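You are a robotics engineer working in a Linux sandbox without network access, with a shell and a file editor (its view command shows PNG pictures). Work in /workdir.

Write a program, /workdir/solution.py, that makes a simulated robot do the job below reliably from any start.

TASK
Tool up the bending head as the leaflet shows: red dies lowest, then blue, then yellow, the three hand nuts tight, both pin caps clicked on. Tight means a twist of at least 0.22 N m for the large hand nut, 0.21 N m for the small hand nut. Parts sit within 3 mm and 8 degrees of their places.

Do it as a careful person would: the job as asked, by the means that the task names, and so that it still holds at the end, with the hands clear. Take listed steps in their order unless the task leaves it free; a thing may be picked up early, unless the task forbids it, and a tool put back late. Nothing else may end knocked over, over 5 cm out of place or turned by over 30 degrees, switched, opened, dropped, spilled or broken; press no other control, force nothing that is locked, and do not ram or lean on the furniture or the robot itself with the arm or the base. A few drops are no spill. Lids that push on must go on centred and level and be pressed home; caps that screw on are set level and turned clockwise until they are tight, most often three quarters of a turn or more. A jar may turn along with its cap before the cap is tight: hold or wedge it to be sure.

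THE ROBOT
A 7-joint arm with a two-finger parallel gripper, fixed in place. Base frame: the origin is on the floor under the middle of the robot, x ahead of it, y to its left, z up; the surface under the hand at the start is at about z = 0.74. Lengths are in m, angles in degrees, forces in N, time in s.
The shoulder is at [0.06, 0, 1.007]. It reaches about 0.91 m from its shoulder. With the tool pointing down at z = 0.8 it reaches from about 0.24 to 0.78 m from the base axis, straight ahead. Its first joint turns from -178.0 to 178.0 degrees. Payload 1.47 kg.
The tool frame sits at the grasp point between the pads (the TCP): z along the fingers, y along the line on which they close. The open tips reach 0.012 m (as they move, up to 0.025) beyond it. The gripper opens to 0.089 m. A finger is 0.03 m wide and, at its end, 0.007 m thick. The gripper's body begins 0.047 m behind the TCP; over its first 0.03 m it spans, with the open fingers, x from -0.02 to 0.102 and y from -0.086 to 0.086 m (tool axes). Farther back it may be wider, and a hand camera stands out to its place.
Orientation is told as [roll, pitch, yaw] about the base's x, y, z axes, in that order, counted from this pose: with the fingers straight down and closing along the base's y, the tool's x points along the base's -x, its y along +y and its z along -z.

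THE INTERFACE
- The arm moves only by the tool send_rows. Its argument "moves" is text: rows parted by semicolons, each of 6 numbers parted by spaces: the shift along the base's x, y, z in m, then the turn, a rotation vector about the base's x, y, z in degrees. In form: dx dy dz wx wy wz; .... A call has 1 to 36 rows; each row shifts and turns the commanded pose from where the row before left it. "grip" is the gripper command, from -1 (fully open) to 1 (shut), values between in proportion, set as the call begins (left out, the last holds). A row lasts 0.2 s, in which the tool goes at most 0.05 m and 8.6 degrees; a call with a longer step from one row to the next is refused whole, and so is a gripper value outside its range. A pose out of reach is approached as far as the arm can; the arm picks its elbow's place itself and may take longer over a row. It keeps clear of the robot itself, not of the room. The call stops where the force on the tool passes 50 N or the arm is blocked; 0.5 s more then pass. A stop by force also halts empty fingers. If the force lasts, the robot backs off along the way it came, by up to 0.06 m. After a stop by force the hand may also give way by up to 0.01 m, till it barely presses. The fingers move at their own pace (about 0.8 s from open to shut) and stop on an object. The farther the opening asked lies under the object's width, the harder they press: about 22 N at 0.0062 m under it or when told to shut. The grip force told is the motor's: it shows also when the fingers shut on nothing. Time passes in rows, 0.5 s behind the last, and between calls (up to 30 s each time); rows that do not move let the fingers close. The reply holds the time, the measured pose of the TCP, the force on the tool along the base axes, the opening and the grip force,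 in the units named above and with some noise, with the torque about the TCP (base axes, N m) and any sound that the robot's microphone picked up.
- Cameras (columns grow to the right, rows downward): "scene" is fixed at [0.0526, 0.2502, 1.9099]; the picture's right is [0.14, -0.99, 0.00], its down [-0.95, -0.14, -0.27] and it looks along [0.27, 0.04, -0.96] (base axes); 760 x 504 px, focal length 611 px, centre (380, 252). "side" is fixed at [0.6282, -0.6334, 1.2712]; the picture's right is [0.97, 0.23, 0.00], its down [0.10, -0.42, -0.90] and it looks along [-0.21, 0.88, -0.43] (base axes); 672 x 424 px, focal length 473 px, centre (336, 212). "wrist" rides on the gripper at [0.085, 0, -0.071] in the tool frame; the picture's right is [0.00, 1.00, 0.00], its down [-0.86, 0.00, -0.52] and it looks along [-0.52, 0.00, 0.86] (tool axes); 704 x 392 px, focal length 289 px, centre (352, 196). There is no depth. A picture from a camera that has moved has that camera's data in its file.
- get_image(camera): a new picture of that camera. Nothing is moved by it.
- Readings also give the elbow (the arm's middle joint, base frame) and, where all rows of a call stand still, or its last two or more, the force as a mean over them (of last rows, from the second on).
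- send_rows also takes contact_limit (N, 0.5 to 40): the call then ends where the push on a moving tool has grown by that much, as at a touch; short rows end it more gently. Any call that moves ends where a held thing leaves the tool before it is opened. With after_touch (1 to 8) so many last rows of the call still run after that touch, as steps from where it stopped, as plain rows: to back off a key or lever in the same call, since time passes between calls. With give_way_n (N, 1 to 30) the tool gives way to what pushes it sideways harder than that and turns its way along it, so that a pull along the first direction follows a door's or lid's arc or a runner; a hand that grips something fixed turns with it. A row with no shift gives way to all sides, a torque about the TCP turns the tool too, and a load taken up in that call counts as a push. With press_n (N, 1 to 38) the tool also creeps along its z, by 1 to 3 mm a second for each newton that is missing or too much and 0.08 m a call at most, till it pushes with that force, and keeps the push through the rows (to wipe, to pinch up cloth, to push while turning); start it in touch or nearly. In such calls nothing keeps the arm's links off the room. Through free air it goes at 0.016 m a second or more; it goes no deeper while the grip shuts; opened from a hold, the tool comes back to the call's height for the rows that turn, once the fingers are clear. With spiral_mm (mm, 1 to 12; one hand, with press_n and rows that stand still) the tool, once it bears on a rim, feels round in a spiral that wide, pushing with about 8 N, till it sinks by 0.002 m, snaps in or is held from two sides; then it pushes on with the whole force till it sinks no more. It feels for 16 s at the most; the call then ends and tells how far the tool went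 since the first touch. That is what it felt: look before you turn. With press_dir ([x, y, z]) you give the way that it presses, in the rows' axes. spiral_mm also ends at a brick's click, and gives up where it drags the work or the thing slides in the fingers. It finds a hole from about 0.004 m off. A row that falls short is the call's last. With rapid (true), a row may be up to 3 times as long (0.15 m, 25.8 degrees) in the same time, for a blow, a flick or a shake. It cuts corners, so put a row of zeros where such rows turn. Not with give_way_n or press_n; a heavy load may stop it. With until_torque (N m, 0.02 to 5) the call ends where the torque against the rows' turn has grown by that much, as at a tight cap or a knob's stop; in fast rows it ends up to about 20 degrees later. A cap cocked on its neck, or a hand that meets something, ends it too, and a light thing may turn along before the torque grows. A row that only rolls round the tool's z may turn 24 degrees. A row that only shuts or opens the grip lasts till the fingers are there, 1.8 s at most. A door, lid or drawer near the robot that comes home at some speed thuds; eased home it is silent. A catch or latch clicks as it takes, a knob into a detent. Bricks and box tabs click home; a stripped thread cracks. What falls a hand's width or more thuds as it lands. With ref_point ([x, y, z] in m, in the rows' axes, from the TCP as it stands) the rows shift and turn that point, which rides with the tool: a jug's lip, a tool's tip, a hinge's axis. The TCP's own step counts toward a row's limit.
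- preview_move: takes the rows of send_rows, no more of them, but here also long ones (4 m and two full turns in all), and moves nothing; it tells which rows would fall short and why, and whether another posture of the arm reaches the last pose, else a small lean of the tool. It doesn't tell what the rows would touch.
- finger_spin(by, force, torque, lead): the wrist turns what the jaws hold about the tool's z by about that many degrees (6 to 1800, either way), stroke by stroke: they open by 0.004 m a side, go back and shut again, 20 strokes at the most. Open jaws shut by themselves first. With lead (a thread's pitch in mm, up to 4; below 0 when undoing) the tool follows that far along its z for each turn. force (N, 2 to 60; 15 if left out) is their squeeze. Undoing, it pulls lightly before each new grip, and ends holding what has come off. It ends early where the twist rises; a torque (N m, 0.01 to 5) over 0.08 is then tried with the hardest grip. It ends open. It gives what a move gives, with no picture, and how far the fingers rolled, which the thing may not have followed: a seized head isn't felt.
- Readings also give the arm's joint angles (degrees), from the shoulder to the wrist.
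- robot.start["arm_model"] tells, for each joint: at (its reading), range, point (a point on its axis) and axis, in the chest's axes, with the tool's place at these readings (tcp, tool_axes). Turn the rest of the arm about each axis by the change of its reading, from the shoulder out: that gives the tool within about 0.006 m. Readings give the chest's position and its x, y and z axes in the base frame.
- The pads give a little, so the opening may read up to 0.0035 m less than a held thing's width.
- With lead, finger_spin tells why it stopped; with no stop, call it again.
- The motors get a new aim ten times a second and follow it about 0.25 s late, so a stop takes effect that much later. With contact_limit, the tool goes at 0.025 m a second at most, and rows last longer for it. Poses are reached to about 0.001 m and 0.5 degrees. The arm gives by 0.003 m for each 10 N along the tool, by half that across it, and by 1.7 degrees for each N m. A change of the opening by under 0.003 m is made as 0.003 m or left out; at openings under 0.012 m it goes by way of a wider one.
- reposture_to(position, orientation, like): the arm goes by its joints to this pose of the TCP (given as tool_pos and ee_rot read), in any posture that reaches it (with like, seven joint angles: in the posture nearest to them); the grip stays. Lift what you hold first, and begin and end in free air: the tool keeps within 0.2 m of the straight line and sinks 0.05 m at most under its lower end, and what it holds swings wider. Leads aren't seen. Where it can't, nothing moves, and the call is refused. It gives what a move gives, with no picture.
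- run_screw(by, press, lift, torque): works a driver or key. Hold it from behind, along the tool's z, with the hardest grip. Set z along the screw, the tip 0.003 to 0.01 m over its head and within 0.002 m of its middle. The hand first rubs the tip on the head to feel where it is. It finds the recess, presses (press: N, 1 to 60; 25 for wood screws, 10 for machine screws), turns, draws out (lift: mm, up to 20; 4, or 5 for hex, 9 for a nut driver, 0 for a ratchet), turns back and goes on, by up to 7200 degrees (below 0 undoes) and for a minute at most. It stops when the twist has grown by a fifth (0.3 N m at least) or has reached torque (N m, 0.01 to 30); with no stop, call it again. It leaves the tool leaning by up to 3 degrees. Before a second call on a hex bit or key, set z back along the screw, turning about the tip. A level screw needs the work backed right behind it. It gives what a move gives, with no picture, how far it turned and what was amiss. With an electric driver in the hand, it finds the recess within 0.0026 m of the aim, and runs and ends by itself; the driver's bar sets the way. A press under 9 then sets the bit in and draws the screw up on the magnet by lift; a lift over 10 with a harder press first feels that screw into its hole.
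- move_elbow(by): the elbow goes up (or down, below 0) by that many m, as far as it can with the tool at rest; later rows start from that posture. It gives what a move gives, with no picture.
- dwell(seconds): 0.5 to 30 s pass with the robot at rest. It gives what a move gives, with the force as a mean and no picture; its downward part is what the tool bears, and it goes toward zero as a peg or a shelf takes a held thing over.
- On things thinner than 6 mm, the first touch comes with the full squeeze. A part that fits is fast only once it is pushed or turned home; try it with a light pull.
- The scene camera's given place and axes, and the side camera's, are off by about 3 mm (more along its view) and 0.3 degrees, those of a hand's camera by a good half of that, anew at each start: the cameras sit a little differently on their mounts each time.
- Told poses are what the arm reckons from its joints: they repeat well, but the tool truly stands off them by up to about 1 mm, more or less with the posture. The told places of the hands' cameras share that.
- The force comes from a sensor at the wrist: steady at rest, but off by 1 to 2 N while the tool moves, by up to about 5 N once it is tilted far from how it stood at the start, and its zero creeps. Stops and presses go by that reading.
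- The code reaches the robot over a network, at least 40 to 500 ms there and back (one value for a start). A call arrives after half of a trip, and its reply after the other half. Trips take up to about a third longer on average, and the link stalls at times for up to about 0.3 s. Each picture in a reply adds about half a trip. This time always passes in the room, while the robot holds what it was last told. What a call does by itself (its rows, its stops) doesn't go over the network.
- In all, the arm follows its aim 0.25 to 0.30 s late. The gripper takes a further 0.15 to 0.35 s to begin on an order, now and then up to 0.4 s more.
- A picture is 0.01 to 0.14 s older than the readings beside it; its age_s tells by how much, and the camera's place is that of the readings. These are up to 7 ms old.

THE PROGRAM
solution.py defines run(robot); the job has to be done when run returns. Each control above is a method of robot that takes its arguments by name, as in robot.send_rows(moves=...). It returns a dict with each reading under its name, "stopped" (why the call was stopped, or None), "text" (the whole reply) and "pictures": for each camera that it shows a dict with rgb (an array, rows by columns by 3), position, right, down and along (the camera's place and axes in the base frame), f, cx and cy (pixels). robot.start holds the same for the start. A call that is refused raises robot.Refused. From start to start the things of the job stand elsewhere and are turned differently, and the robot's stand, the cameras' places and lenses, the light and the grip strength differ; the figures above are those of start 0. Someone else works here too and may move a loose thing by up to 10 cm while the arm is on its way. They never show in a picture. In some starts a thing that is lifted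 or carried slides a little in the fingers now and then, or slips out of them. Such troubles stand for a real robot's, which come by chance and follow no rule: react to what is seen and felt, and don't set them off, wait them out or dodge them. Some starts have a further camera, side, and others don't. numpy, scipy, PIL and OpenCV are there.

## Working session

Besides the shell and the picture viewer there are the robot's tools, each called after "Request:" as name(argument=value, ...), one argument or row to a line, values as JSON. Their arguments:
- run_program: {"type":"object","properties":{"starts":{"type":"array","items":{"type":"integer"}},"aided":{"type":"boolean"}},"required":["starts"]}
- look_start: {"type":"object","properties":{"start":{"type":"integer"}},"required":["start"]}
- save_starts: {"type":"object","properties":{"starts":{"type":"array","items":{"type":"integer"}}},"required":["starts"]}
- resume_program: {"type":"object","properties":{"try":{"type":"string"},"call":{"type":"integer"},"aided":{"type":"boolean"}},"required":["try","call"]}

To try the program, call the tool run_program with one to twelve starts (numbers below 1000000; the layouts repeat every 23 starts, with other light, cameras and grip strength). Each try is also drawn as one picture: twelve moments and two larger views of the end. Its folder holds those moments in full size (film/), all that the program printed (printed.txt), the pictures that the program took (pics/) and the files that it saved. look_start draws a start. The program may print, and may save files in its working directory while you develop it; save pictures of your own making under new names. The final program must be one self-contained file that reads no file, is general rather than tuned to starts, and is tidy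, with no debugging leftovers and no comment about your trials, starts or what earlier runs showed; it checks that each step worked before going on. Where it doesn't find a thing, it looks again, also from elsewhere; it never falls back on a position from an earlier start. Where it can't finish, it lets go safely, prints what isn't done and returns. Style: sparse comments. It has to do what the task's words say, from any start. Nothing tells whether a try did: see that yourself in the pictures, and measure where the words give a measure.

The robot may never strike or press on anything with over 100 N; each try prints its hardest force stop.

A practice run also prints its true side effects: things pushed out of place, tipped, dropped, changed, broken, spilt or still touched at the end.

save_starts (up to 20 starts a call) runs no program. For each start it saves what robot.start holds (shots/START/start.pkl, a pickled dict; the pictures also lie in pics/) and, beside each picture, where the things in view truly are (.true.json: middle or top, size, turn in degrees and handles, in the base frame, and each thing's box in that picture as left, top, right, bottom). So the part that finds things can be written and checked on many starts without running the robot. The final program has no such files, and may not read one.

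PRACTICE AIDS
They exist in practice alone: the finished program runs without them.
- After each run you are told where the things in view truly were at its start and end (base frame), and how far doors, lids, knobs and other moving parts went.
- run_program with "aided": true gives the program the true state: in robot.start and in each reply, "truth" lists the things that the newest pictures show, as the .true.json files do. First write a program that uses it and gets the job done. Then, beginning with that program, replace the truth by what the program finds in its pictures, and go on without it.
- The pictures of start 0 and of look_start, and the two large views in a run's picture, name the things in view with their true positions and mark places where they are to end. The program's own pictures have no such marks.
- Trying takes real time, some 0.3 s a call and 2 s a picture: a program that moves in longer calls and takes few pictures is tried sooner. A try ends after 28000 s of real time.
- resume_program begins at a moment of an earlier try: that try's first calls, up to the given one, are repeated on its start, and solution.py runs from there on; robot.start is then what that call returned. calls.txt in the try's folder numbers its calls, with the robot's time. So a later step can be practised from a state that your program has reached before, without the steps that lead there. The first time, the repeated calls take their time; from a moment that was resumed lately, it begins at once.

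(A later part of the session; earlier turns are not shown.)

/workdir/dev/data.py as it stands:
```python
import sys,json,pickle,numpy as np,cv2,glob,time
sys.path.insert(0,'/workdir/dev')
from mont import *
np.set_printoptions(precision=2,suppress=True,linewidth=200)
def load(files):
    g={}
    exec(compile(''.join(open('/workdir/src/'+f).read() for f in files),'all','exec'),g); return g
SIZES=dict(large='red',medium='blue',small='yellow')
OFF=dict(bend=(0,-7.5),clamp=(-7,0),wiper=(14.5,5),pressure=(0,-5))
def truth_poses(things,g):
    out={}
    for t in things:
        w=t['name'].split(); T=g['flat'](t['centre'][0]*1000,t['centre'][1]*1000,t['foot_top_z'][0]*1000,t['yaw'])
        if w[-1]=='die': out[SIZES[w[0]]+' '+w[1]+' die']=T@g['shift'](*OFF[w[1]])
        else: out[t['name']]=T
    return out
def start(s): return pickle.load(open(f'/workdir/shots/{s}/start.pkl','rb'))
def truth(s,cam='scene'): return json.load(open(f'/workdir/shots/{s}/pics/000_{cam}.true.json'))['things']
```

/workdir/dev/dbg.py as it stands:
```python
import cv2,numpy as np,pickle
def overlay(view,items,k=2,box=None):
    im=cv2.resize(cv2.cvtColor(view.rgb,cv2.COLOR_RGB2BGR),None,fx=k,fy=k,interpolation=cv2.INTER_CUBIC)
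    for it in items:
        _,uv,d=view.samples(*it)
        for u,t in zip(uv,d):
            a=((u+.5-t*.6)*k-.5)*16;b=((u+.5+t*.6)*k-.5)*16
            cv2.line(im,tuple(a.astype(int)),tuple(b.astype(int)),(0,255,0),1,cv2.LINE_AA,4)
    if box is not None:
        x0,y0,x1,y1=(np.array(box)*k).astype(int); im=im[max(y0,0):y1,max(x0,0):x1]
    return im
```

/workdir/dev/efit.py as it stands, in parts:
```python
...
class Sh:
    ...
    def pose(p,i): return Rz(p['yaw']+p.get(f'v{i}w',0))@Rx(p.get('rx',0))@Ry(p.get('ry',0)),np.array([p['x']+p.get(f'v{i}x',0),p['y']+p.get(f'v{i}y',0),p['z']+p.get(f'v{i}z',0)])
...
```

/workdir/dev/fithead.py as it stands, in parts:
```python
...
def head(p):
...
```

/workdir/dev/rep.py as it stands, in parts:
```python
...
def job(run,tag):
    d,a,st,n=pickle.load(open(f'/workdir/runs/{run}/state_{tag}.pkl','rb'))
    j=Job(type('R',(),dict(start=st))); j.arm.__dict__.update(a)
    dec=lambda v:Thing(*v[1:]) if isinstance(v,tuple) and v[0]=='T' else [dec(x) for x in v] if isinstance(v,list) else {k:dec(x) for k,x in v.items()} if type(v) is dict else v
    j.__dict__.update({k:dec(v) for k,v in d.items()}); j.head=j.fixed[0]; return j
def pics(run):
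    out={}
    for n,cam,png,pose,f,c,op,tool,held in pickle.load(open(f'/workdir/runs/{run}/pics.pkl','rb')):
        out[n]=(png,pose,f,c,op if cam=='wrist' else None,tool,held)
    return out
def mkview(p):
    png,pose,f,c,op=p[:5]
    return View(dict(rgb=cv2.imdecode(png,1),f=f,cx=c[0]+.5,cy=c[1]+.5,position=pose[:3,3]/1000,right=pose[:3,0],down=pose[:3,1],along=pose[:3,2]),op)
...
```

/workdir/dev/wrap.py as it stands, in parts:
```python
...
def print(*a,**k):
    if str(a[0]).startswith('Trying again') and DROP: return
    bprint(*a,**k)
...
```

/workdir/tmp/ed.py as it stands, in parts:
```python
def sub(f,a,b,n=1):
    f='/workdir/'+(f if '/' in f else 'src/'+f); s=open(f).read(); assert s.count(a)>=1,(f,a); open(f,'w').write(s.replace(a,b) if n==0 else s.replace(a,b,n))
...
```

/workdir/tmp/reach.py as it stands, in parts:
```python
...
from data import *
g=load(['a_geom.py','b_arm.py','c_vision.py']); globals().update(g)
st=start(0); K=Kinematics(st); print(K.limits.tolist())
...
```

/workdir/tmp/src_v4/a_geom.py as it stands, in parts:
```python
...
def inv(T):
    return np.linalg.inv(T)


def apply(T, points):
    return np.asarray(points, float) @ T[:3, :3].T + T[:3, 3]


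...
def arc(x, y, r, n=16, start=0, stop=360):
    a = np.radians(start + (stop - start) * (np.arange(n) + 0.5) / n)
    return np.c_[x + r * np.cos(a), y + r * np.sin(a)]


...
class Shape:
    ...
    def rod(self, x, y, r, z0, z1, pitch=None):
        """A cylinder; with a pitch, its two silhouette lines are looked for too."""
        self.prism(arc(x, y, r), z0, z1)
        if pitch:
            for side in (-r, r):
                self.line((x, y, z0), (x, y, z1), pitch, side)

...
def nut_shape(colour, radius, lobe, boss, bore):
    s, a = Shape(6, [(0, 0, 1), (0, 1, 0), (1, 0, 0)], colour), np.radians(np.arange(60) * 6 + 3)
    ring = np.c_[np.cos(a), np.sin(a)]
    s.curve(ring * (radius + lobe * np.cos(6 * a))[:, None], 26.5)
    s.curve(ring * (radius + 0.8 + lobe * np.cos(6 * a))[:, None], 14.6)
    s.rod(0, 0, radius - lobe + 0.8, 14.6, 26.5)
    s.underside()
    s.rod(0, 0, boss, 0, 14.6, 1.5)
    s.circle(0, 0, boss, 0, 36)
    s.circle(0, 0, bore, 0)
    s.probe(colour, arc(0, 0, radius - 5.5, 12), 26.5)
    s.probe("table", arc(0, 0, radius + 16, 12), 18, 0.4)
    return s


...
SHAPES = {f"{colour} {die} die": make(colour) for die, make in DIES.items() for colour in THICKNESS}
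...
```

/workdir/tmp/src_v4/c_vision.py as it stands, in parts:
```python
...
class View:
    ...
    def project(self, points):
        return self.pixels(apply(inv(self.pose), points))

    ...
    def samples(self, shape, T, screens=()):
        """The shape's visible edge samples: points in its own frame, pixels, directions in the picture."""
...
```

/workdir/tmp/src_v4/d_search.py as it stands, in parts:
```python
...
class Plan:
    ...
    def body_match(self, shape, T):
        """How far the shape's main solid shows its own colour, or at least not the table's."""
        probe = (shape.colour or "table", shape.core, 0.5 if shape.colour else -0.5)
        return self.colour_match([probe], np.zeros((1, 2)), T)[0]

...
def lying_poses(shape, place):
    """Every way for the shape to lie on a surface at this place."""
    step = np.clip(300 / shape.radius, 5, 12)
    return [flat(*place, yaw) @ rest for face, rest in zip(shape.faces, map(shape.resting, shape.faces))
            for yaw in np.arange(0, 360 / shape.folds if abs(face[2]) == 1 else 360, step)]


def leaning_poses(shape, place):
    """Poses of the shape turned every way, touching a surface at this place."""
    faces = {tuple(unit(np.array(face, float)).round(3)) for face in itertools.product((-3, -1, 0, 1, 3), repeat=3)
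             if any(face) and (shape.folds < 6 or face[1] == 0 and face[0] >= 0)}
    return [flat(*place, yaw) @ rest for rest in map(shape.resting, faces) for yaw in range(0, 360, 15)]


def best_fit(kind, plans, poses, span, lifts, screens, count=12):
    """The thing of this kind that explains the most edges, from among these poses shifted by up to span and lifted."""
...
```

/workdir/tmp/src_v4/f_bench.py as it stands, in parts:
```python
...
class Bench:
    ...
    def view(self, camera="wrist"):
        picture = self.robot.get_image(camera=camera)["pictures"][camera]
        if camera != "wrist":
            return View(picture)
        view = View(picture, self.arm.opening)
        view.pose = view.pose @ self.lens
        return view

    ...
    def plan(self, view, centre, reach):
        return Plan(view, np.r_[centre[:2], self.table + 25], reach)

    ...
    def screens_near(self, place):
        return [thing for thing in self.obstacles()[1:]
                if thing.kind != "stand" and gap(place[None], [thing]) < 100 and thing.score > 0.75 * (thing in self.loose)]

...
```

```bash
cd /workdir && cat src/h_job.py; cat dev/wrap.py; cat tmp/inj.py; cat mk.sh n.sh
```

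```text
# ---------------------------------------------------------------- the job

class Job(Handler):
    def __init__(self, robot):
        super().__init__(robot)
        self.steps = leaflet_steps()

    def lower(self, step, end, short):
        """Feed the part down its guide, feeling round for the way in where it catches; True once it is down."""
        arm, seat = self.arm, step.seat[2, 3]
        rim, low = step.rim - seat, short if short else -1.0
        for radius in (0.9, 1.4, 2.0, 1.2, None):
            heights = [(arm.aim - end)[2, 3]]
            while heights[-1] > low:
                slow = rim - 4 < heights[-1] < rim + 5 or heights[-1] < 4
                heights.append(max(low, heights[-1] - (1.5 if slow else 4.5)))
            done = arm.follow([shift(z=z) @ end for z in heights[1:]], contact_limit=5)
            self.check_hold()
            left = (arm.pose - end)[2, 3]
            if done or left < max(short, step.catch) + 1.8:
                return True
            if radius is None:
                return False
            pressed = shift(z=left - 1.2) @ end
            turns = [(radius * min(1, (k + 4) / 12), np.radians(40 * k)) for k in range(19)]
            arm.follow([pressed, *(shift(r * np.cos(a), r * np.sin(a)) @ pressed for r, a in turns), pressed])

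    def bring(self, step):
        """Hold the part just over its guide; returns the tool's pose at the seat and how far short to stop."""
        for _ in range(2):
            fitting = self.fitting(step, self.held.pose, self.width)
            if not fitting:
                break
            goal, short = fitting
            self.travel(shift(z=step.top + 15 - step.seat[2, 3]) @ goal @ inv(self.held.pose))
            self.check_hold()
            change = self.measure_hold()
            if change is None:
                break
            if np.linalg.norm(change) < 3:
                end = goal @ inv(self.held.pose)
                self.arm.line(shift(z=step.top + 4 - step.seat[2, 3]) @ end)
                return end, short
        raise Setback(f"the {step.kind} has shifted in the hand")

    def regrip(self, step, thing):
        """Take hold of a part where it hangs on its guide; returns the same as bring."""
        choice = self.choose_grip(thing, step, direct=True)
        if not choice:
            raise Failure(f"the {step.kind} is stuck above its seat")
        self.stand_off(choice)
        self.grasp(thing, choice)
        seat = self.head.pose @ step.seat
        end = shift(z=(seat - thing.pose)[2, 3]) @ self.arm.aim
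        return end, self.fitting(step, inv(choice.grip.pose), self.width)[1]

    def withdraw(self):
        hand = apply(self.arm.aim, hand_points(round(self.arm.opening)))
        self.arm.line(shift(z=max(5, self.table + 170 - hand[:, 2].min())) @ self.arm.aim, 15)

    def inspect(self, step):
        """Where the part sits on its guide, seen from above; None if it doesn't show there."""
        goal, shape = self.head.pose @ step.seat, SHAPES[step.kind]
        self.travel(shift(*apply(goal, shape.middle)[:2], self.table + 215) @ down(heading_of(self.arm.aim)) @ shift(-50))
        view, screens, found = self.view(), [self.head, *self.fitted], []
        yaws = range(0, 60, 12) if shape.folds == 6 else sorted(range(-40, 41, 8), key=abs) if "bend" in step.kind else (0,)
        for height in np.arange(0, step.rim - step.seat[2, 3] + 3, 5):
            for yaw in yaws:
                T, share, _ = align(shape, goal @ flat(0, 0, height, yaw), [view], (1, 1, 2, 0, 0, 4 * (shape.folds < 360)),
                                    (6, 4, 2, 1.5, 1.5), screens)
                found.append(Thing(step.kind, T, share))
            best = max(found, key=lambda thing: thing.score)
            if best.score > 0.85:
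                break
        if step.kind.endswith("die"):
            coloured = Plan(view, best.middle, 120).colour_match(shape.probes[:1], np.zeros((1, 2)), best.pose)[0]
            return best if best.score > 0.66 and coloured > 0.5 else None
        return best if best.score > 0.55 else None

    def seated(self, step, thing):
        folds = SHAPES[step.kind].folds
        off = between(self.head.pose @ step.seat, thing.pose)
        if folds > 2:
            return np.hypot(*off[:2]) < 2.5 and abs(off[2]) < 4
        return np.hypot(*off[:2]) < 2.5 and abs(off[2]) < 2.5 and abs(wrap(off[5], 360 / folds)) < 7

    def square_up(self, step, thing):
        """Pinch a bend die's tab and turn the die so that its hole lies over the one in the plate."""
        arm, seat = self.arm, self.head.pose @ step.seat
        off = between(seat, thing.pose)[5]
        for depth in (13, 10, 7, 5):
            pinch = shift(-10, 45, THICKNESS[step.kind.split()[0]] + tip_depth(36) - depth) @ down(90)
            path = [seat @ turn(z=yaw) @ pinch for yaw in np.linspace(off, 0, int(abs(off) / 3) + 2)]
            if all(self.clearance(T, 47, [self.head]) > 1.5 for T in path):
                break
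        arm.grip(47)
        self.travel(shift(z=self.table + 190 - path[0][2, 3]) @ path[0])
        if arm.line(shift(z=25) @ path[0], 15) and arm.feel(path[0], 5, 3):
            arm.grip(0)
            arm.follow(path + path[-1:])
            arm.grip(43)
        self.withdraw()

    def is_fast(self):
        """Whether the held part resists a light pull."""
        return not self.arm.feel(shift(z=4) @ self.arm.aim, 4, 1)

    def click_on(self, step, end):
        """Press a cap home, first in the grip and then, if need be, with the finger tips."""
        arm, clicks = self.arm, self.arm.clicks
        arm.feel(shift(z=-6) @ end, 28, 1.5)
        fast = arm.clicks > clicks or arm.line(arm.pose) and self.is_fast()
        self.let_go()
        self.withdraw()
        if not fast:
            top = self.head.pose @ step.seat @ shift(z=18 + tip_depth(0)) @ down(heading_of(inv(self.head.pose) @ arm.aim))
            arm.grip(0)
            self.travel(shift(z=20) @ top)
            arm.feel(shift(z=-12) @ top, 34, 2)
            self.withdraw()
            if arm.clicks == clicks:
                raise Setback(f"the {step.kind} did not click")

    def start_thread(self, step, end):
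        """Give the nut a third of a turn; True if the thread has taken it."""
        arm, hold = self.arm, self.held.pose
        nut = shift(z=(arm.pose - end)[2, 3] - 0.3) @ end @ hold
        arm.follow([nut @ flat(0, 0, -a / 240, -a) @ inv(hold) for a in np.arange(7.5, 121, 7.5)], until_torque=0.2)
        return self.is_fast()

    def screw_down(self, step):
        arm, seat = self.arm, self.head.pose @ step.seat
        self.let_go(9)
        T = shift(*seat[:2, 3], arm.pose[2, 3]) @ down(heading_of(arm.aim))
        arm.follow([T @ turn(z=-a) for a in range(0, 121, 8)])
        for _ in range(4):
            if not arm.spin(360 * THREAD_TURNS / 2 + 60, step.catch / THREAD_TURNS, 0.3):
                break
        twist = self.tighten()
        self.withdraw()
        if twist < 1.2 * TIGHT[step.kind]:
            raise Setback(f"the {step.kind} is not tight")

    def tighten(self):
        """Turn the nut on in small steps, well past the twist asked for; returns the twist reached."""
        arm = self.arm
        zero = arm.twist
        arm.grip(0)
        self.width, twists = arm.opening, [0.0]
        while len(twists) < 14 and min(twists[-2:]) < 0.34 and arm.opening < self.width + 1.4:
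            arm.follow([arm.aim @ turn(z=1 if twists[-1] > 0.4 else 2)] * 2)
            twists.append(arm.twist - zero)
        self.let_go(9)
        return max(map(min, twists, twists[1:]))

    def put_on(self, step, end, short):
        """Feed the held part onto its guide, make it fast and let go of it."""
        for retry in range(4):
            if retry:
                end, short = self.bring(step)
            if self.lower(step, end, short) and (step.kind not in TIGHT or self.start_thread(step, end)):
                break
            if not self.arm.feel(shift(z=step.top + 15 - step.seat[2, 3]) @ end, 20):
                self.let_go()
                self.withdraw()
                raise Setback(f"the {step.kind} is jammed")
        else:
            raise Setback(f"the {step.kind} does not go on")
        if step.kind in TIGHT:
            self.screw_down(step)
        elif step.kind == "pin cap":
            self.click_on(step, end)
        else:
            self.let_go()
            self.withdraw()

    def true_up(self, step):
        """Inspect the step's part, and turn it into line if it is a bend die."""
        thing = self.inspect(step)
        for _ in range(3):
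            if not thing or "bend" not in step.kind or abs(between(self.head.pose, thing.pose)[5]) < 0.8:
                break
            self.square_up(step, thing)
            thing = self.inspect(step)
        return thing

    def fit(self, step, thing):
        """Fit the step's part, which is the given thing if that is on its guide already."""
        seat = self.head.pose @ step.seat
        if thing:
            self.strays.pop(step.kind, None)
            if step.catch or (thing.pose - seat)[2, 3] > 2.5:
                self.put_on(step, *self.regrip(step, thing))
        else:
            self.take(step)
            self.put_on(step, *self.bring(step))
        thing = self.true_up(step)
        if not thing or not self.seated(step, thing):
            self.lose(Thing(step.kind, seat))
            raise Setback(f"the {step.kind} is not on its seat")
        self.fitted.append(thing)

    def take_stock(self, step):
        """After a setback: the step's part if it is on its guide. The pin needs the die that it meets first in line."""
        thing = self.inspect(step)
        if not thing and step.kind == "drive pin":
            die = self.fitted.pop()
            try:
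                die = self.true_up(self.steps[len(self.fitted)]) or die
            finally:
                self.fitted.append(die)
        return thing

    def recover(self, step):
        """Get the hand empty and clear of things."""
        arm, held = self.arm, self.held
        if held and self.hold_is_lost():
            self.lose(Thing(held.kind, flat(*arm.pose[:2, 3], self.table, 0)), False)
            self.let_go()
            arm.line(shift(z=max(5, self.table + 120 - arm.aim[2, 3])) @ arm.aim)
        elif held:
            self.set_down(step if step and held.kind == step.kind else None)

    def prepare(self):
        self.arm.grip(FULL_OPENING)
        self.find_head()
        self.calibrate()
        for plan in self.sweep(self.arm.aim[:3, 3]):
            self.take_in(plan)

    def do(self, step):
        self.uses.clear()
        self.before = None
        for retry in range(10):
            try:
                self.recover(step)
                self.before = self.before or self.survey()
                self.fit(step, retry and self.take_stock(step))
                self.wanted = {later.kind for later in self.steps[len(self.fitted):]}
                return
            except (Setback, self.robot.Refused) as setback:
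                print(f"Trying again: {setback}.")
        raise Failure(f"the {step.kind} could not be fitted")


import sys,pickle,time,traceback; sys.path.insert(0,'/workdir/dev')
from dbg import overlay
DROP=0; DROPP={}; DROPROWS=12; SEED=0
np.set_printoptions(precision=2,suppress=True,linewidth=200)
import builtins; bprint=builtins.print
def print(*a,**k):
    if str(a[0]).startswith('Trying again') and DROP: return
    bprint(*a,**k)
class Proxy:
    def __init__(s,r): s.r=r; s.n=0; s.start=r.start; s.Refused=r.Refused; s.log=open('log.txt','w',buffering=1); s.job=None; s.cap=None; s.pics=[]; s.drops=0; s.done=set(); s.rng=np.random.default_rng(int(r.start['pictures']['wrist']['rgb'].sum())+SEED)
    def __getattr__(s,name):
        f=getattr(s.r,name)
        def call(**k):
            j=s.job
            if s.cap and (s.n>s.cap[0] or time.process_time()>s.cap[1]) and not j.held and name=='get_image': s.cap=None; raise Failure('CAP')
            if name=='send_rows' and DROP and j is not None and j.held and not j.arm.lost and sys._getframe(3).f_code.co_name=='travel' and s.drops<DROP and j.held.kind not in s.done and sys._getframe(5).f_code.co_name in('bring','set_down') and k['moves'].count(';')>6 and s.rng.random()<DROPP.get(family(j.held.kind),DROPP.get('other',0)):
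                rows=k['moves'].split(';'); c=int(s.rng.integers(1,max(2,min(len(rows)-4,DROPROWS)))); s.drops+=1
                f(moves=';'.join(rows[:c])); f(moves=';'.join(rows[c:c+3]),grip=1-2*(j.width+8)/88.7); r=f(moves='0 0 0 0 0 0',grip=1); s.n+=3
                r['stopped']='a held thing left the tool'; m=('INJECT',j.held.kind,apply(inv(j.head.pose),np.array(r['tool_pos'])*1000).round(),'call',s.n); say(*m); bprint(*m); s.done.add(j.held.kind)
            else: s.n+=1; r=f(**k)
            if 'tool_pos' in r:
                p=np.array(r['tool_pos'])*1000; j=s.job
                if j is not None and j.head is not None: p=apply(inv(j.head.pose),p)
                extra=[l for l in r['text'].split('\n') if l and not l.startswith(('time','tool_pos','ee_rot','ft_force','torque','gripper_width','grasp_force','joint','elbow','chest','mean force'))]; extra=[e.replace(': the force on the tool changed by as much as was asked; the commanded pose now lies on the row\'s line, as far along as the tool got',' touch') for e in extra]
                print(s.n,'%.1f'%r['time'],name if name!='send_rows' else sys._getframe(3).f_code.co_name,k.get('moves','').count(';')+1,{a:round(float(b),2) for a,b in k.items() if a not in('moves','like','position','orientation')} or '',p.round(1),'F',r['ft_force'],'M',r['torque'],'w',round(r['gripper_width']*1000,1),r['grasp_force'],'q',np.round(r['joint angles']).astype(int),extra or '',file=s.log)
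            elif 'pictures' in r:
                print(s.n,name,k,file=s.log)
            return r
        return call
def say(*a): print('   #',*a,file=PX.log)
def ab(t): return ''.join(w[0] for w in t.kind.split())
def hd(j,T): return apply(inv(j.head.pose),T[:3,3]).round(2)
class Dev(Job):
    def travel(s,goal):
        st=s.arm.settle; s.arm.settle=lambda:(np.abs(between(s.arm.pose,s.arm.aim)[:3]).max()>.9 and say('off',between(s.arm.pose,s.arm.aim)),st())
        try: super().travel(goal)
        finally: del s.arm.settle
    def view(s,camera='wrist'):
        v=super().view(camera); s.last=v
        PX.pics.append((PX.n,camera,cv2.imencode('.png',v.rgb)[1],v.pose,v.f,v.centre,s.arm.opening,s.arm.pose,s.held and (s.held.kind,s.held.pose))); return v
    def snap(s,things,tag,screens=(),whole=False):
        v=s.last; im=overlay(v,[(t.shape.whole if whole else t.shape,t.pose,[o for o in screens if o is not t]) for t in things],1.3)
        for t in things: cv2.putText(im,'%s %.2f'%(''.join(w[0] for w in t.kind.split()),t.score),tuple(np.clip(v.project(t.middle)*1.3+(12,0),-999,9999).astype(int).tolist()),0,.45,(0,255,255),1)
        cv2.imwrite('%04d_%s.jpg'%(PX.n,tag.replace(' ','_')),im)
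    def take_in(s,plan):
        t=time.time(); r=super().take_in(plan); s.snap(r,'look'); say('look %.1fs'%(time.time()-t),[(ab(t),round(float(t.score),2)) for t in r],'known',len(s.loose)); return r
    def changes(s,plan,near):
        r=super().changes(plan,near); say('changes',[apply(inv(s.head.pose),p).round().tolist() for p in r])
        im=plan.image.copy(); im[plan.changed(s.before)&(plan.colours['table']<.5)]*=(1,.3,1); cv2.imwrite('%04d_chg.jpg'%PX.n,np.clip(im,0,255).astype(np.uint8)[::-1,:,::-1]); return r
    def suspects(s,kind,plan):
        t=time.time(); r=super().suspects(kind,plan); say('suspects',kind,[apply(inv(s.head.pose),p).round().tolist() for p in r],'%.1fs'%(time.time()-t)); return r
    def examine(s,kind,place):
        t0=time.time(); t=super().examine(kind,place); say('examine',kind,t and (apply(inv(s.head.pose),t.middle).round(),'down',-t.pose[2,:3],'%.2f'%t.score,t.tipped),'%.1fs'%(time.time()-t0))
        s.snap([t] if t else [],'exam '+kind,whole=True); return t
    def grasp(s,thing,c):
        say('grip',thing.kind,apply(inv(s.head.pose),thing.middle).round(),to_polar(c.tool).round(),'cost %.0f w %.0f skew %d stops %s open %.0f'%(c.grip.cost,c.grip.width,c.grip.skew,c.stops,c.opening)); super().grasp(thing,c)
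    def set_down(s,step):
        t=time.time(); k=s.held.kind; super().set_down(step); th=s.strays[k]; say('setdown',th.kind,apply(inv(s.head.pose),th.middle).round(),'down',-th.pose[2,:3],'%.0fs'%(time.time()-t))
    def shove(s,t):
        n=PX.n; r=super().shove(t); say('shove',t.kind,r,'from call',n); return r
    def calibrate(s):
        h=s.head.pose; super().calibrate(); say('head',s.head.pose[:3,3],yaw_of(s.head.pose),between(h,s.head.pose),'lens',between(np.eye(4),s.lens),[(t.kind,round(float(t.score),2)) for t in s.fixed]); s.last.pose=s.last.pose@s.lens; s.snap(s.fixed,'calib')
    def measure_hold(s):
        c=super().measure_hold(); R=s.arm.pose[:3,:3].T; say('hold',s.held.kind,'change(tool)',c is not None and (R@c[:3],R@c[3:]),'%.2f'%s.held.score); s.snap([Thing(s.held.kind,s.arm.pose@s.held.pose,s.held.score)],'hold '+s.held.kind); return c
    def lower(s,step,end,short):
        n=PX.n; r=super().lower(step,end,short); say('lower',step.kind,'end',apply(inv(s.head.pose),end[:3,3]),'short',short,r,'calls',PX.n-n); return r
    def inspect(s,step):
        t=super().inspect(step)
        if not t: say('seat',step.kind,None); s.snap([],'noseat'); return t
        say('seat',step.kind,between(step.seat,inv(s.head.pose)@t.pose),'%.2f'%t.score); s.snap([t],'seat '+step.kind,[s.head,*s.fitted]); return t
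    def tighten(s):
        r=super().tighten(); say('twist',r); return r
    def screw_down(s,step):
        if not globals().get('NOSPIN'): return super().screw_down(step)
        s.let_go(9); s.withdraw()
    def seated(s,step,t): return globals().get('NOSPIN') and step.kind in TIGHT or super().seated(step,t)
    def fit(s,step,thing):
        try: super().fit(step,thing)
        except Setback as e:
            say('SETBACK',e); s.dump('r%d'%PX.n); cv2.imwrite('%04d_rec.jpg'%PX.n,s.view().rgb[:,:,::-1]); raise
    def dump(s,tag):
        d={k:v for k,v in s.__dict__.items() if k not in('robot','arm','solve','last','steps','travel','before')}
        enc=lambda v:('T',v.kind,v.pose,v.score,v.tipped) if isinstance(v,Thing) else [enc(x) for x in v] if isinstance(v,list) else {k:enc(x) for k,x in v.items()} if type(v) is dict else v
        a={k:v for k,v in s.arm.__dict__.items() if k not in('robot','kinematics','reply')}
        pickle.dump(({k:enc(v) for k,v in d.items()},a,{k:v for k,v in PX.start0.items() if k!='pictures'},PX.n),open('state_%s.pkl'%tag,'wb')); say('STATE',tag,'call',PX.n)
def revive(robot,path):
    d,a,st,n=pickle.load(open(path,'rb')); PX.start=PX.start0=st; PX.n=n; j=Dev(PX); j.arm.__dict__.update(a)
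    if not a: j.arm.rest(); j.arm.aim=j.arm.pose
    dec=lambda v:Thing(*v[1:]) if isinstance(v,tuple) and v[0]=='T' else [dec(x) for x in v] if isinstance(v,list) else {k:dec(x) for k,x in v.items()} if type(v) is dict else v
    j.__dict__.update({k:dec(v) for k,v in d.items()}); j.head=j.fixed[0]; return j
def run(robot):
    global PX
    PX=Proxy(robot); PX.start0=robot.start; t0=time.time()
    try:
        if RESUME: PX.job=j=revive(robot,RESUME)
        else: PX.job=j=Dev(PX); j.prepare()
        if 'before' in globals(): before(j)
        while len(j.fitted)<min(UNTIL,len(j.steps)):
            j.dump(len(j.fitted)); step=j.steps[len(j.fitted)]; d0=PX.drops; t1=time.time(); PX.cap=DROP and (PX.n+230,time.process_time()+500); n1=PX.n
            try:
                j.do(step)
                if PX.drops>d0: print('OK',step.kind,'%.0fs'%(time.time()-t1),PX.n-n1)
            except Failure as e:
                if not DROP: raise
                PX.cap=None; j.strays={}; print('FAIL',step.kind,e,'call',PX.n); say('FAIL',e); fam=family(step.kind)
                skip={'bend die':['drive pin','tie bar','large hand nut'],'wiper die':['small hand nut'],'pressure die':['pin cap'],'tie bar':['large hand nut']}.get(fam,[])+[fam]
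                n=len(j.fitted); j.steps=j.steps[:n]+[s for s in j.steps[n:] if family(s.kind) not in skip]
                if j.held: j.let_go(); j.withdraw()
        j.dump(len(j.fitted))
        if 'extra' in globals(): extra(j)
        print('fitted',len(j.fitted))
    except Exception: print(traceback.format_exc()[-900:])
    finally: pickle.dump(PX.pics,open('pics.pkl','wb')); print('calls',PX.n,'real %.0f s'%(time.time()-t0))
DROP=6; DROPP={'other':0.25,'drive pin':0.5,'pin cap':0.4,'small hand nut':0.6,'large hand nut':0.5,'tie bar':0.4}; DROPROWS=12; SEED=3
#!/bin/bash
# usage: mk.sh UNTIL [RESUME] [extra.py]
cd /workdir; cat src/*.py dev/wrap.py $3 > solution.py
echo "UNTIL=$1; RESUME='$2'; NOSPIN=${NOSPIN:-0}" >> solution.py
python3 -c "import ast;ast.parse(open('solution.py').read())"
#!/bin/bash
# n.sh RUN FROMCALL TOCALL [maxlines]: notes between calls
f=$(ls -d /workdir/runs/$1|head -1)/log.txt
awk -v a=$2 -v b=$3 '/^[0-9]/{n=$1} n>=a&&n<=b&&(/^   #/||/stopped|reach|heard/){if($1=="#")print n,substr($0,6); else if(!/touch/){s=$0; sub(/F \[.*q \[[^]]*\]/,"",s); print s}}' $f | grep -v "^[0-9]* look\|STATE\|^[0-9]* off" | sed 's/array(//g; s/np\.//g; s/  */ /g; s/\. / /g; s/\.,/,/g; s/\.\]/]/g; s/\.0,/,/g; s/\.0\]/]/g; s/; the commanded pose.*//; s/change(tool)//; s/the move was stopped: //' | cut -c1-${W:-150} | head -${4:-40}
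```

```bash
cd /workdir && ls runs | tail -12; cat dev/m.py; cat dev/rep.py; ./n.sh 024_start15 780 900 30; echo; ./n.sh 024_start18 720 800 30
```

```text
023_start3
023_start7
024_start1
024_start11
024_start12
024_start15
024_start18
024_start19
024_start2
024_start5
024_start6
024_start9
import sys,cv2,numpy as np
# usage: m.py out cols width [crop x0,y0,x1,y1 fractions] files...
out,cols,w=sys.argv[1],int(sys.argv[2]),int(sys.argv[3]); a=sys.argv[4:]; crop=(0,0,1,1)
if ',' in a[0]: crop=list(map(float,a.pop(0).split(',')))
ims=[]
for f in a:
    im=cv2.imread(f); H,W=im.shape[:2]; im=im[int(crop[1]*H):int(crop[3]*H),int(crop[0]*W):int(crop[2]*W)]
    h=int(im.shape[0]*w/im.shape[1]) if not ims else ims[0].shape[0]
    im=cv2.resize(im,(w,h),interpolation=cv2.INTER_AREA if w<im.shape[1] else cv2.INTER_CUBIC); cv2.putText(im,f[-34:],(3,12),0,.42,(255,255,255),1); ims.append(im)
while len(ims)%cols: ims.append(ims[0]*0)
cv2.imwrite(out,np.vstack([np.hstack(ims[i:i+cols]) for i in range(0,len(ims),cols)]))
import sys,os; sys.path.insert(0,'/workdir/dev')
from data import *
from dbg import overlay
g=load(sorted(f for f in os.listdir('/workdir/src') if f.endswith('.py'))); globals().update(g)
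def job(run,tag):
    d,a,st,n=pickle.load(open(f'/workdir/runs/{run}/state_{tag}.pkl','rb'))
    j=Job(type('R',(),dict(start=st))); j.arm.__dict__.update(a)
    dec=lambda v:Thing(*v[1:]) if isinstance(v,tuple) and v[0]=='T' else [dec(x) for x in v] if isinstance(v,list) else {k:dec(x) for k,x in v.items()} if type(v) is dict else v
    j.__dict__.update({k:dec(v) for k,v in d.items()}); j.head=j.fixed[0]; return j
def pics(run):
    out={}
    for n,cam,png,pose,f,c,op,tool,held in pickle.load(open(f'/workdir/runs/{run}/pics.pkl','rb')):
        out[n]=(png,pose,f,c,op if cam=='wrist' else None,tool,held)
    return out
def mkview(p):
    png,pose,f,c,op=p[:5]
    return View(dict(rgb=cv2.imdecode(png,1),f=f,cx=c[0]+.5,cy=c[1]+.5,position=pose[:3,3]/1000,right=pose[:3,0],down=pose[:3,1],along=pose[:3,2]),op)
def ab(t): return ''.join(w[0] for w in t.kind.split())
781 seat small hand nut [ 0.43 0.1 6.93 0 0 58.78] 0.81
787 grip tie bar [356 144 8] [ 20 698 770 -2 -0 0] cost 0 w 28 skew 0 stops 0 open 40
793 hold tie bar  ([ 0.32, -0.53, -0.6 ]), [-0 , -0 , 0.01])) 0.95
795 lower tie bar end [ 16.48 11.54 146.47] short 0 True calls 1
799 seat tie bar [ 0.01 0.05 -0.02 0 0 -0.02] 0.97
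805 grip large hand nut [ 137 -150 13] [ 30 370 780 -3 -0 0] cost 0 w 37 skew 0 stops 0 open 49
811 hold large hand nut  ([ 1.29, -0.85, -0.26]), [0 , 0 , 0.28])) 0.70
813 lower large hand nut end [ 1.17 -0.18 173 ] short 0 True calls 1
819 seat large hand nut [ 0.01 0.21 8.86 0 0 -0.06] 0.71
825 grip large hand nut [ 69 -130 13] [ 41 376 774 -168 11 -8] cost 34 w 38 skew 0 stops 1 open 50
830 hold large hand nut  ([ 1.32, 0.55, -0.63]), [-0.19, 0.16, -1.02])) 0.77
830 INJECT large hand nut [ 116 -143 78] call 833
833 SETBACK a held thing left the tool
838 seat large hand nut None
841 changes [[59, -179, 10]]
849 examine large hand nut None 21.0s
851 suspects large hand nut [] 0.4s
853 suspects large hand nut [] 0.3s
855 suspects large hand nut [] 0.5s
857 suspects large hand nut [] 0.3s
859 suspects large hand nut [] 0.2s
861 suspects large hand nut [] 0.5s
862 suspects large hand nut [[52, -182, 13]] 1.8s
870 examine large hand nut None 22.6s
870 SETBACK the large hand nut was not found
873 seat large hand nut None
876 changes [[58, -179, 10]]
884 examine large hand nut None 19.0s
886 suspects large hand nut [] 0.5s
888 suspects large hand nut [] 0.3s

720 hold pin cap  ([ 0.84, 0.12, -0.84]), [ 0, -0, -0])) 0.73
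724 lower pin cap end [ 68.12 -80.01 146.71] short 0 True calls 3
725 1656.5 line 7 {'contact_limit': 28.0} [ 67.4 -79 148.7] ['heard: snap', 'stops so far: 1']
729 seat pin cap [-0.55 -0.55 0.96 0 0 -0 ] 0.83
735 grip small hand nut [206 143 13] [ 36 711 779 -35 -0 0] cost 0 w 26 skew 0 stops 0 open 38
739 INJECT small hand nut [168 112 104] call 742
742 SETBACK a held thing left the tool
747 seat small hand nut None
750 changes [[221, 149, 10]]
758 1719.7 move_elbow 1 {'by': 0.2} [248.4 87.8 84.1] ['out of reach, approached as far as the arm can: row 1', 'stops so far: 1']
759 examine small hand nut None 22.6s
761 suspects small hand nut [] 0.4s
763 suspects small hand nut [] 0.7s
765 suspects small hand nut [] 1.4s
767 suspects small hand nut [] 2.9s
769 suspects small hand nut [] 0.9s
771 suspects small hand nut [[226, 137, 13]] 0.9s
779 examine small hand nut None 17.6s
780 suspects small hand nut [] 1.9s
780 SETBACK the small hand nut was not found
783 seat small hand nut None
786 changes [[220, 146, 10]]
794 1811.5 move_elbow 1 {'by': 0.2} [246.5 86.1 84.1] ['out of reach, approached as far as the arm can: row 1', 'stops so far: 1']
795 examine small hand nut None 20.3s
797 suspects small hand nut [] 0.3s
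799 suspects small hand nut [] 0.6s
```

```bash
cd /workdir && cat > tmp/e1.py <<'E'
import sys; sys.path.insert(0,'/workdir/dev')
from rep import *
rows=[]
for run,a,b,pl in (('024_start15',842,850,(59,-179,10)),('024_start18',751,760,(221,149,10))):
    P=pics(run); j=job(run,1); ims=[]
    for n in sorted(P):
        if a<=n<=b:
            v=mkview(P[n]); c=v.project(apply(j.head.pose,pl)).round().astype(int)
            im=cv2.copyMakeBorder(v.rgb,100,100,100,100,0)[c[1]+30:c[1]+170,c[0]+30:c[0]+170]
            ims.append(cv2.resize(im,None,fx=2,fy=2,interpolation=cv2.INTER_CUBIC)[:,:,::-1]); print(run,n)
    rows.append(np.hstack(ims[:4]))
cv2.imwrite('tmp/o.png',np.vstack(rows))
E
python3 tmp/e1.py
```

```text
024_start15 843
024_start15 845
024_start15 847
024_start15 849
024_start18 752
024_start18 754
024_start18 756
024_start18 759
```

View /workdir/tmp/o.png

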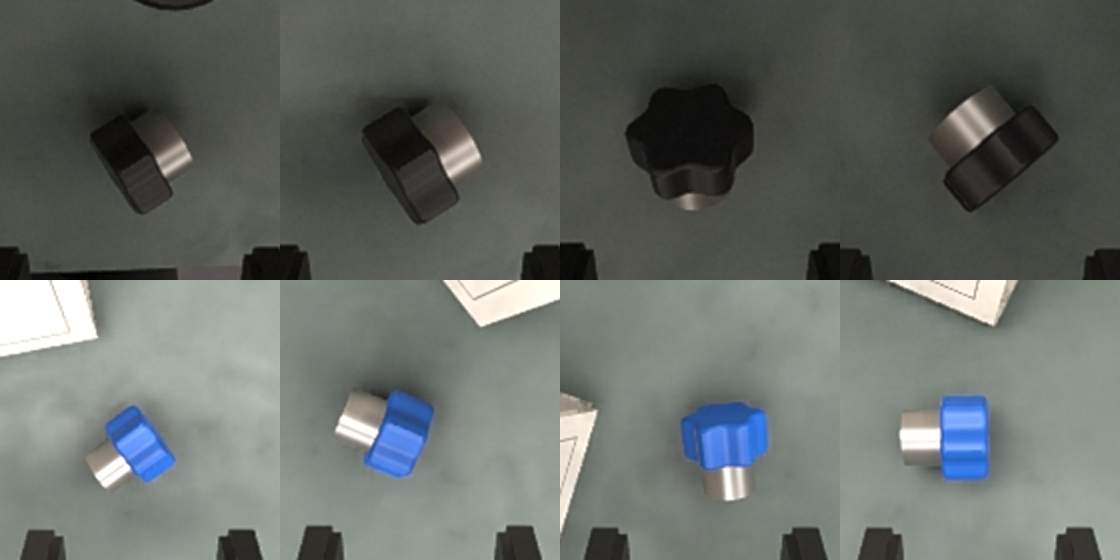

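```bash
cd /workdir && cat > tmp/e2.py <<'E'
import sys; sys.path.insert(0,'/workdir/dev')
from rep import *
rows=[]
for run,kind,ns,pl,tag in (('024_start15','large hand nut',(845,847,849),(59,-179,10),'r833'),('024_start18','small hand nut',(754,756,759),(221,149,10),'r742')):
    P=pics(run); j=job(run,tag); place=apply(j.head.pose,pl); shape=SHAPES[kind]
    plans=[j.plan(mkview(P[n]),place,160) for n in ns]; floor=np.r_[place[:2],j.table]; sc=j.screens_near(place)
    print([ (t.kind,t.score) for t in sc])
    lifts=np.arange(0,55,6)
    for t in (best_fit(kind,plans,lying_poses(shape,floor),24,[0],sc),best_fit(kind,plans,leaning_poses(shape,floor),18,lifts[::2],sc)):
        print(kind,t.score,apply(inv(j.head.pose),t.middle),-t.pose[2,:3],[p.body_match(shape,t.pose) for p in plans],[len(p.view.samples(shape.whole,t.pose)[0]) for p in plans])
        ims=[]
        for p in plans:
            v=p.view; im=overlay(v,[(shape.whole,t.pose,[])],3); c=(v.project(place)*3).round().astype(int)
            ims.append(im[c[1]-130:c[1]+130,c[0]-150:c[0]+150])
        rows.append(np.hstack(ims))
cv2.imwrite('tmp/o.png',np.vstack(rows))
E
python3 tmp/e2.py
```

```text
[('head', np.float64(0.8317214700193424)), ('red pressure die', 0.9669421487603306)]
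large hand nut 0.26244343891402716 [  60.43 -181.93   16.15] [-0.14 -0.    0.99] [np.float64(1.0), np.float64(1.0), np.float64(1.0)] [149, 145, 148]
large hand nut 0.3087248322147651 [  61.14 -180.83   15.76] [ 0.29 -0.13  0.95] [np.float64(1.0), np.float64(1.0), np.float64(1.0)] [147, 146, 156]
[('leaflet', np.float64(0.8812785600469386))]
small hand nut 0.38392857142857145 [219.37 139.22  10.66] [-0.02 -0.03  1.  ] [np.float64(1.0), np.float64(1.0), np.float64(1.0)] [146, 145, 157]
small hand nut 0.4391891891891892 [220.76 138.85   8.54] [-0.13  0.09  0.99] [np.float64(1.0), np.float64(1.0), np.float64(1.0)] [150, 146, 148]
```

View /workdir/tmp/o.png

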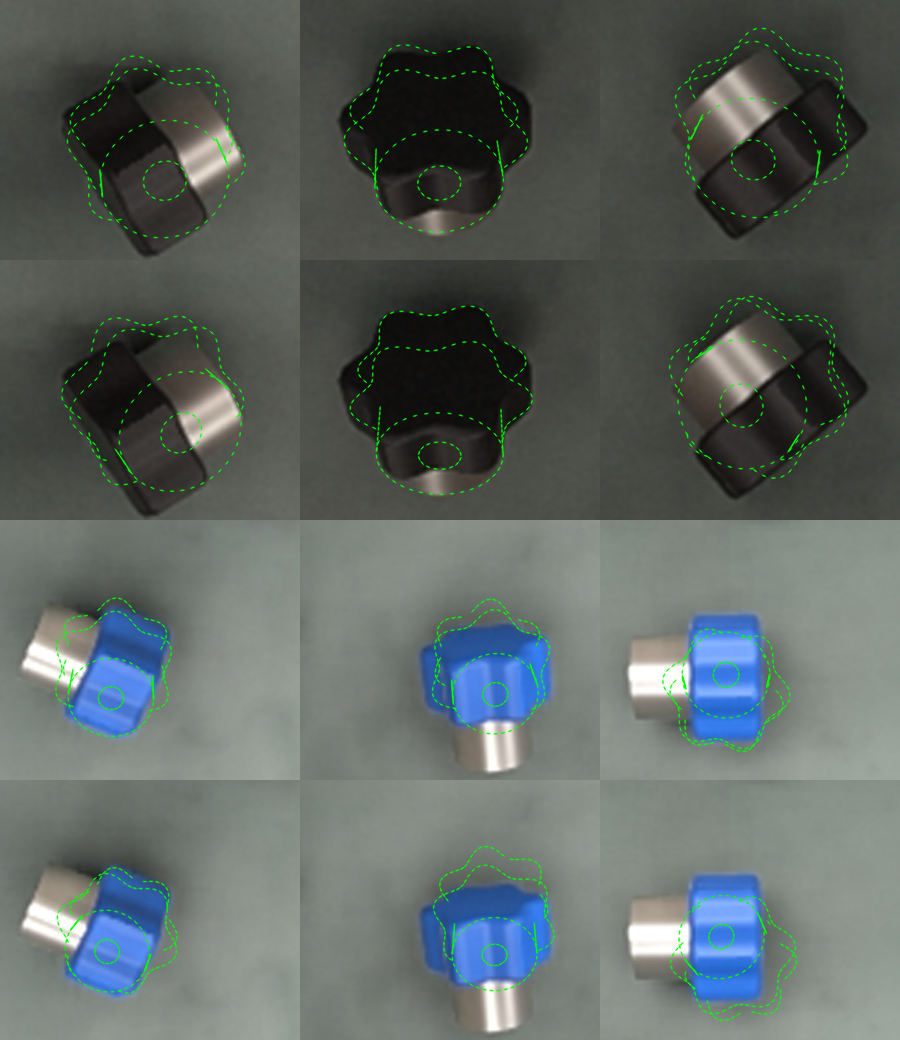

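```bash
cd /workdir && cat tmp/ed.py && python3 - <<'E'
import sys; sys.path.insert(0,'/workdir/tmp')
from ed import *
sub('a_geom.py','''    s.rod(0, 0, boss, 0, 14.6, 1.5)
''','''    s.rod(0, 0, boss, 0, 14.6, 1.5)
    for x, y in arc(0, 0, radius + 0.8 - 2 * lobe, 6, -30, 330):
        s.rod(x, y, 3 * lobe, 15, 26, 1.5)
''')
E
python3 tmp/e2.py
```

```text
def sub(f,a,b,n=1):
    f='/workdir/'+(f if '/' in f else 'src/'+f); s=open(f).read(); assert s.count(a)>=1,(f,a); open(f,'w').write(s.replace(a,b) if n==0 else s.replace(a,b,n))
def span(f,a,b,new):
    f='/workdir/'+(f if '/' in f else 'src/'+f); s=open(f).read(); i=s.index(a); j=s.index(b,i) if b else len(s); open(f,'w').write(s[:i]+new+s[j:])
[('head', np.float64(0.8317214700193424)), ('red pressure die', 0.9669421487603306)]
large hand nut 0.4908675799086758 [  60.85 -181.55   17.23] [ 0.06  0.93 -0.37] [np.float64(1.0), np.float64(1.0), np.float64(1.0)] [149, 133, 156]
large hand nut 0.34029227557411273 [  61.54 -180.61   14.46] [ 0.25 -0.08  0.96] [np.float64(1.0), np.float64(1.0), np.float64(0.9713097214698792)] [159, 159, 161]
[('leaflet', np.float64(0.8812785600469386))]
small hand nut 0.6354166666666666 [213.63 137.72  12.73] [ 0.08  1.   -0.03] [np.float64(1.0), np.float64(1.0), np.float64(1.0)] [167, 152, 161]
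small hand nut 0.5458422174840085 [213.53 137.81  12.89] [ 1.   -0.   -0.06] [np.float64(1.0), np.float64(1.0), np.float64(1.0)] [162, 148, 160]
```

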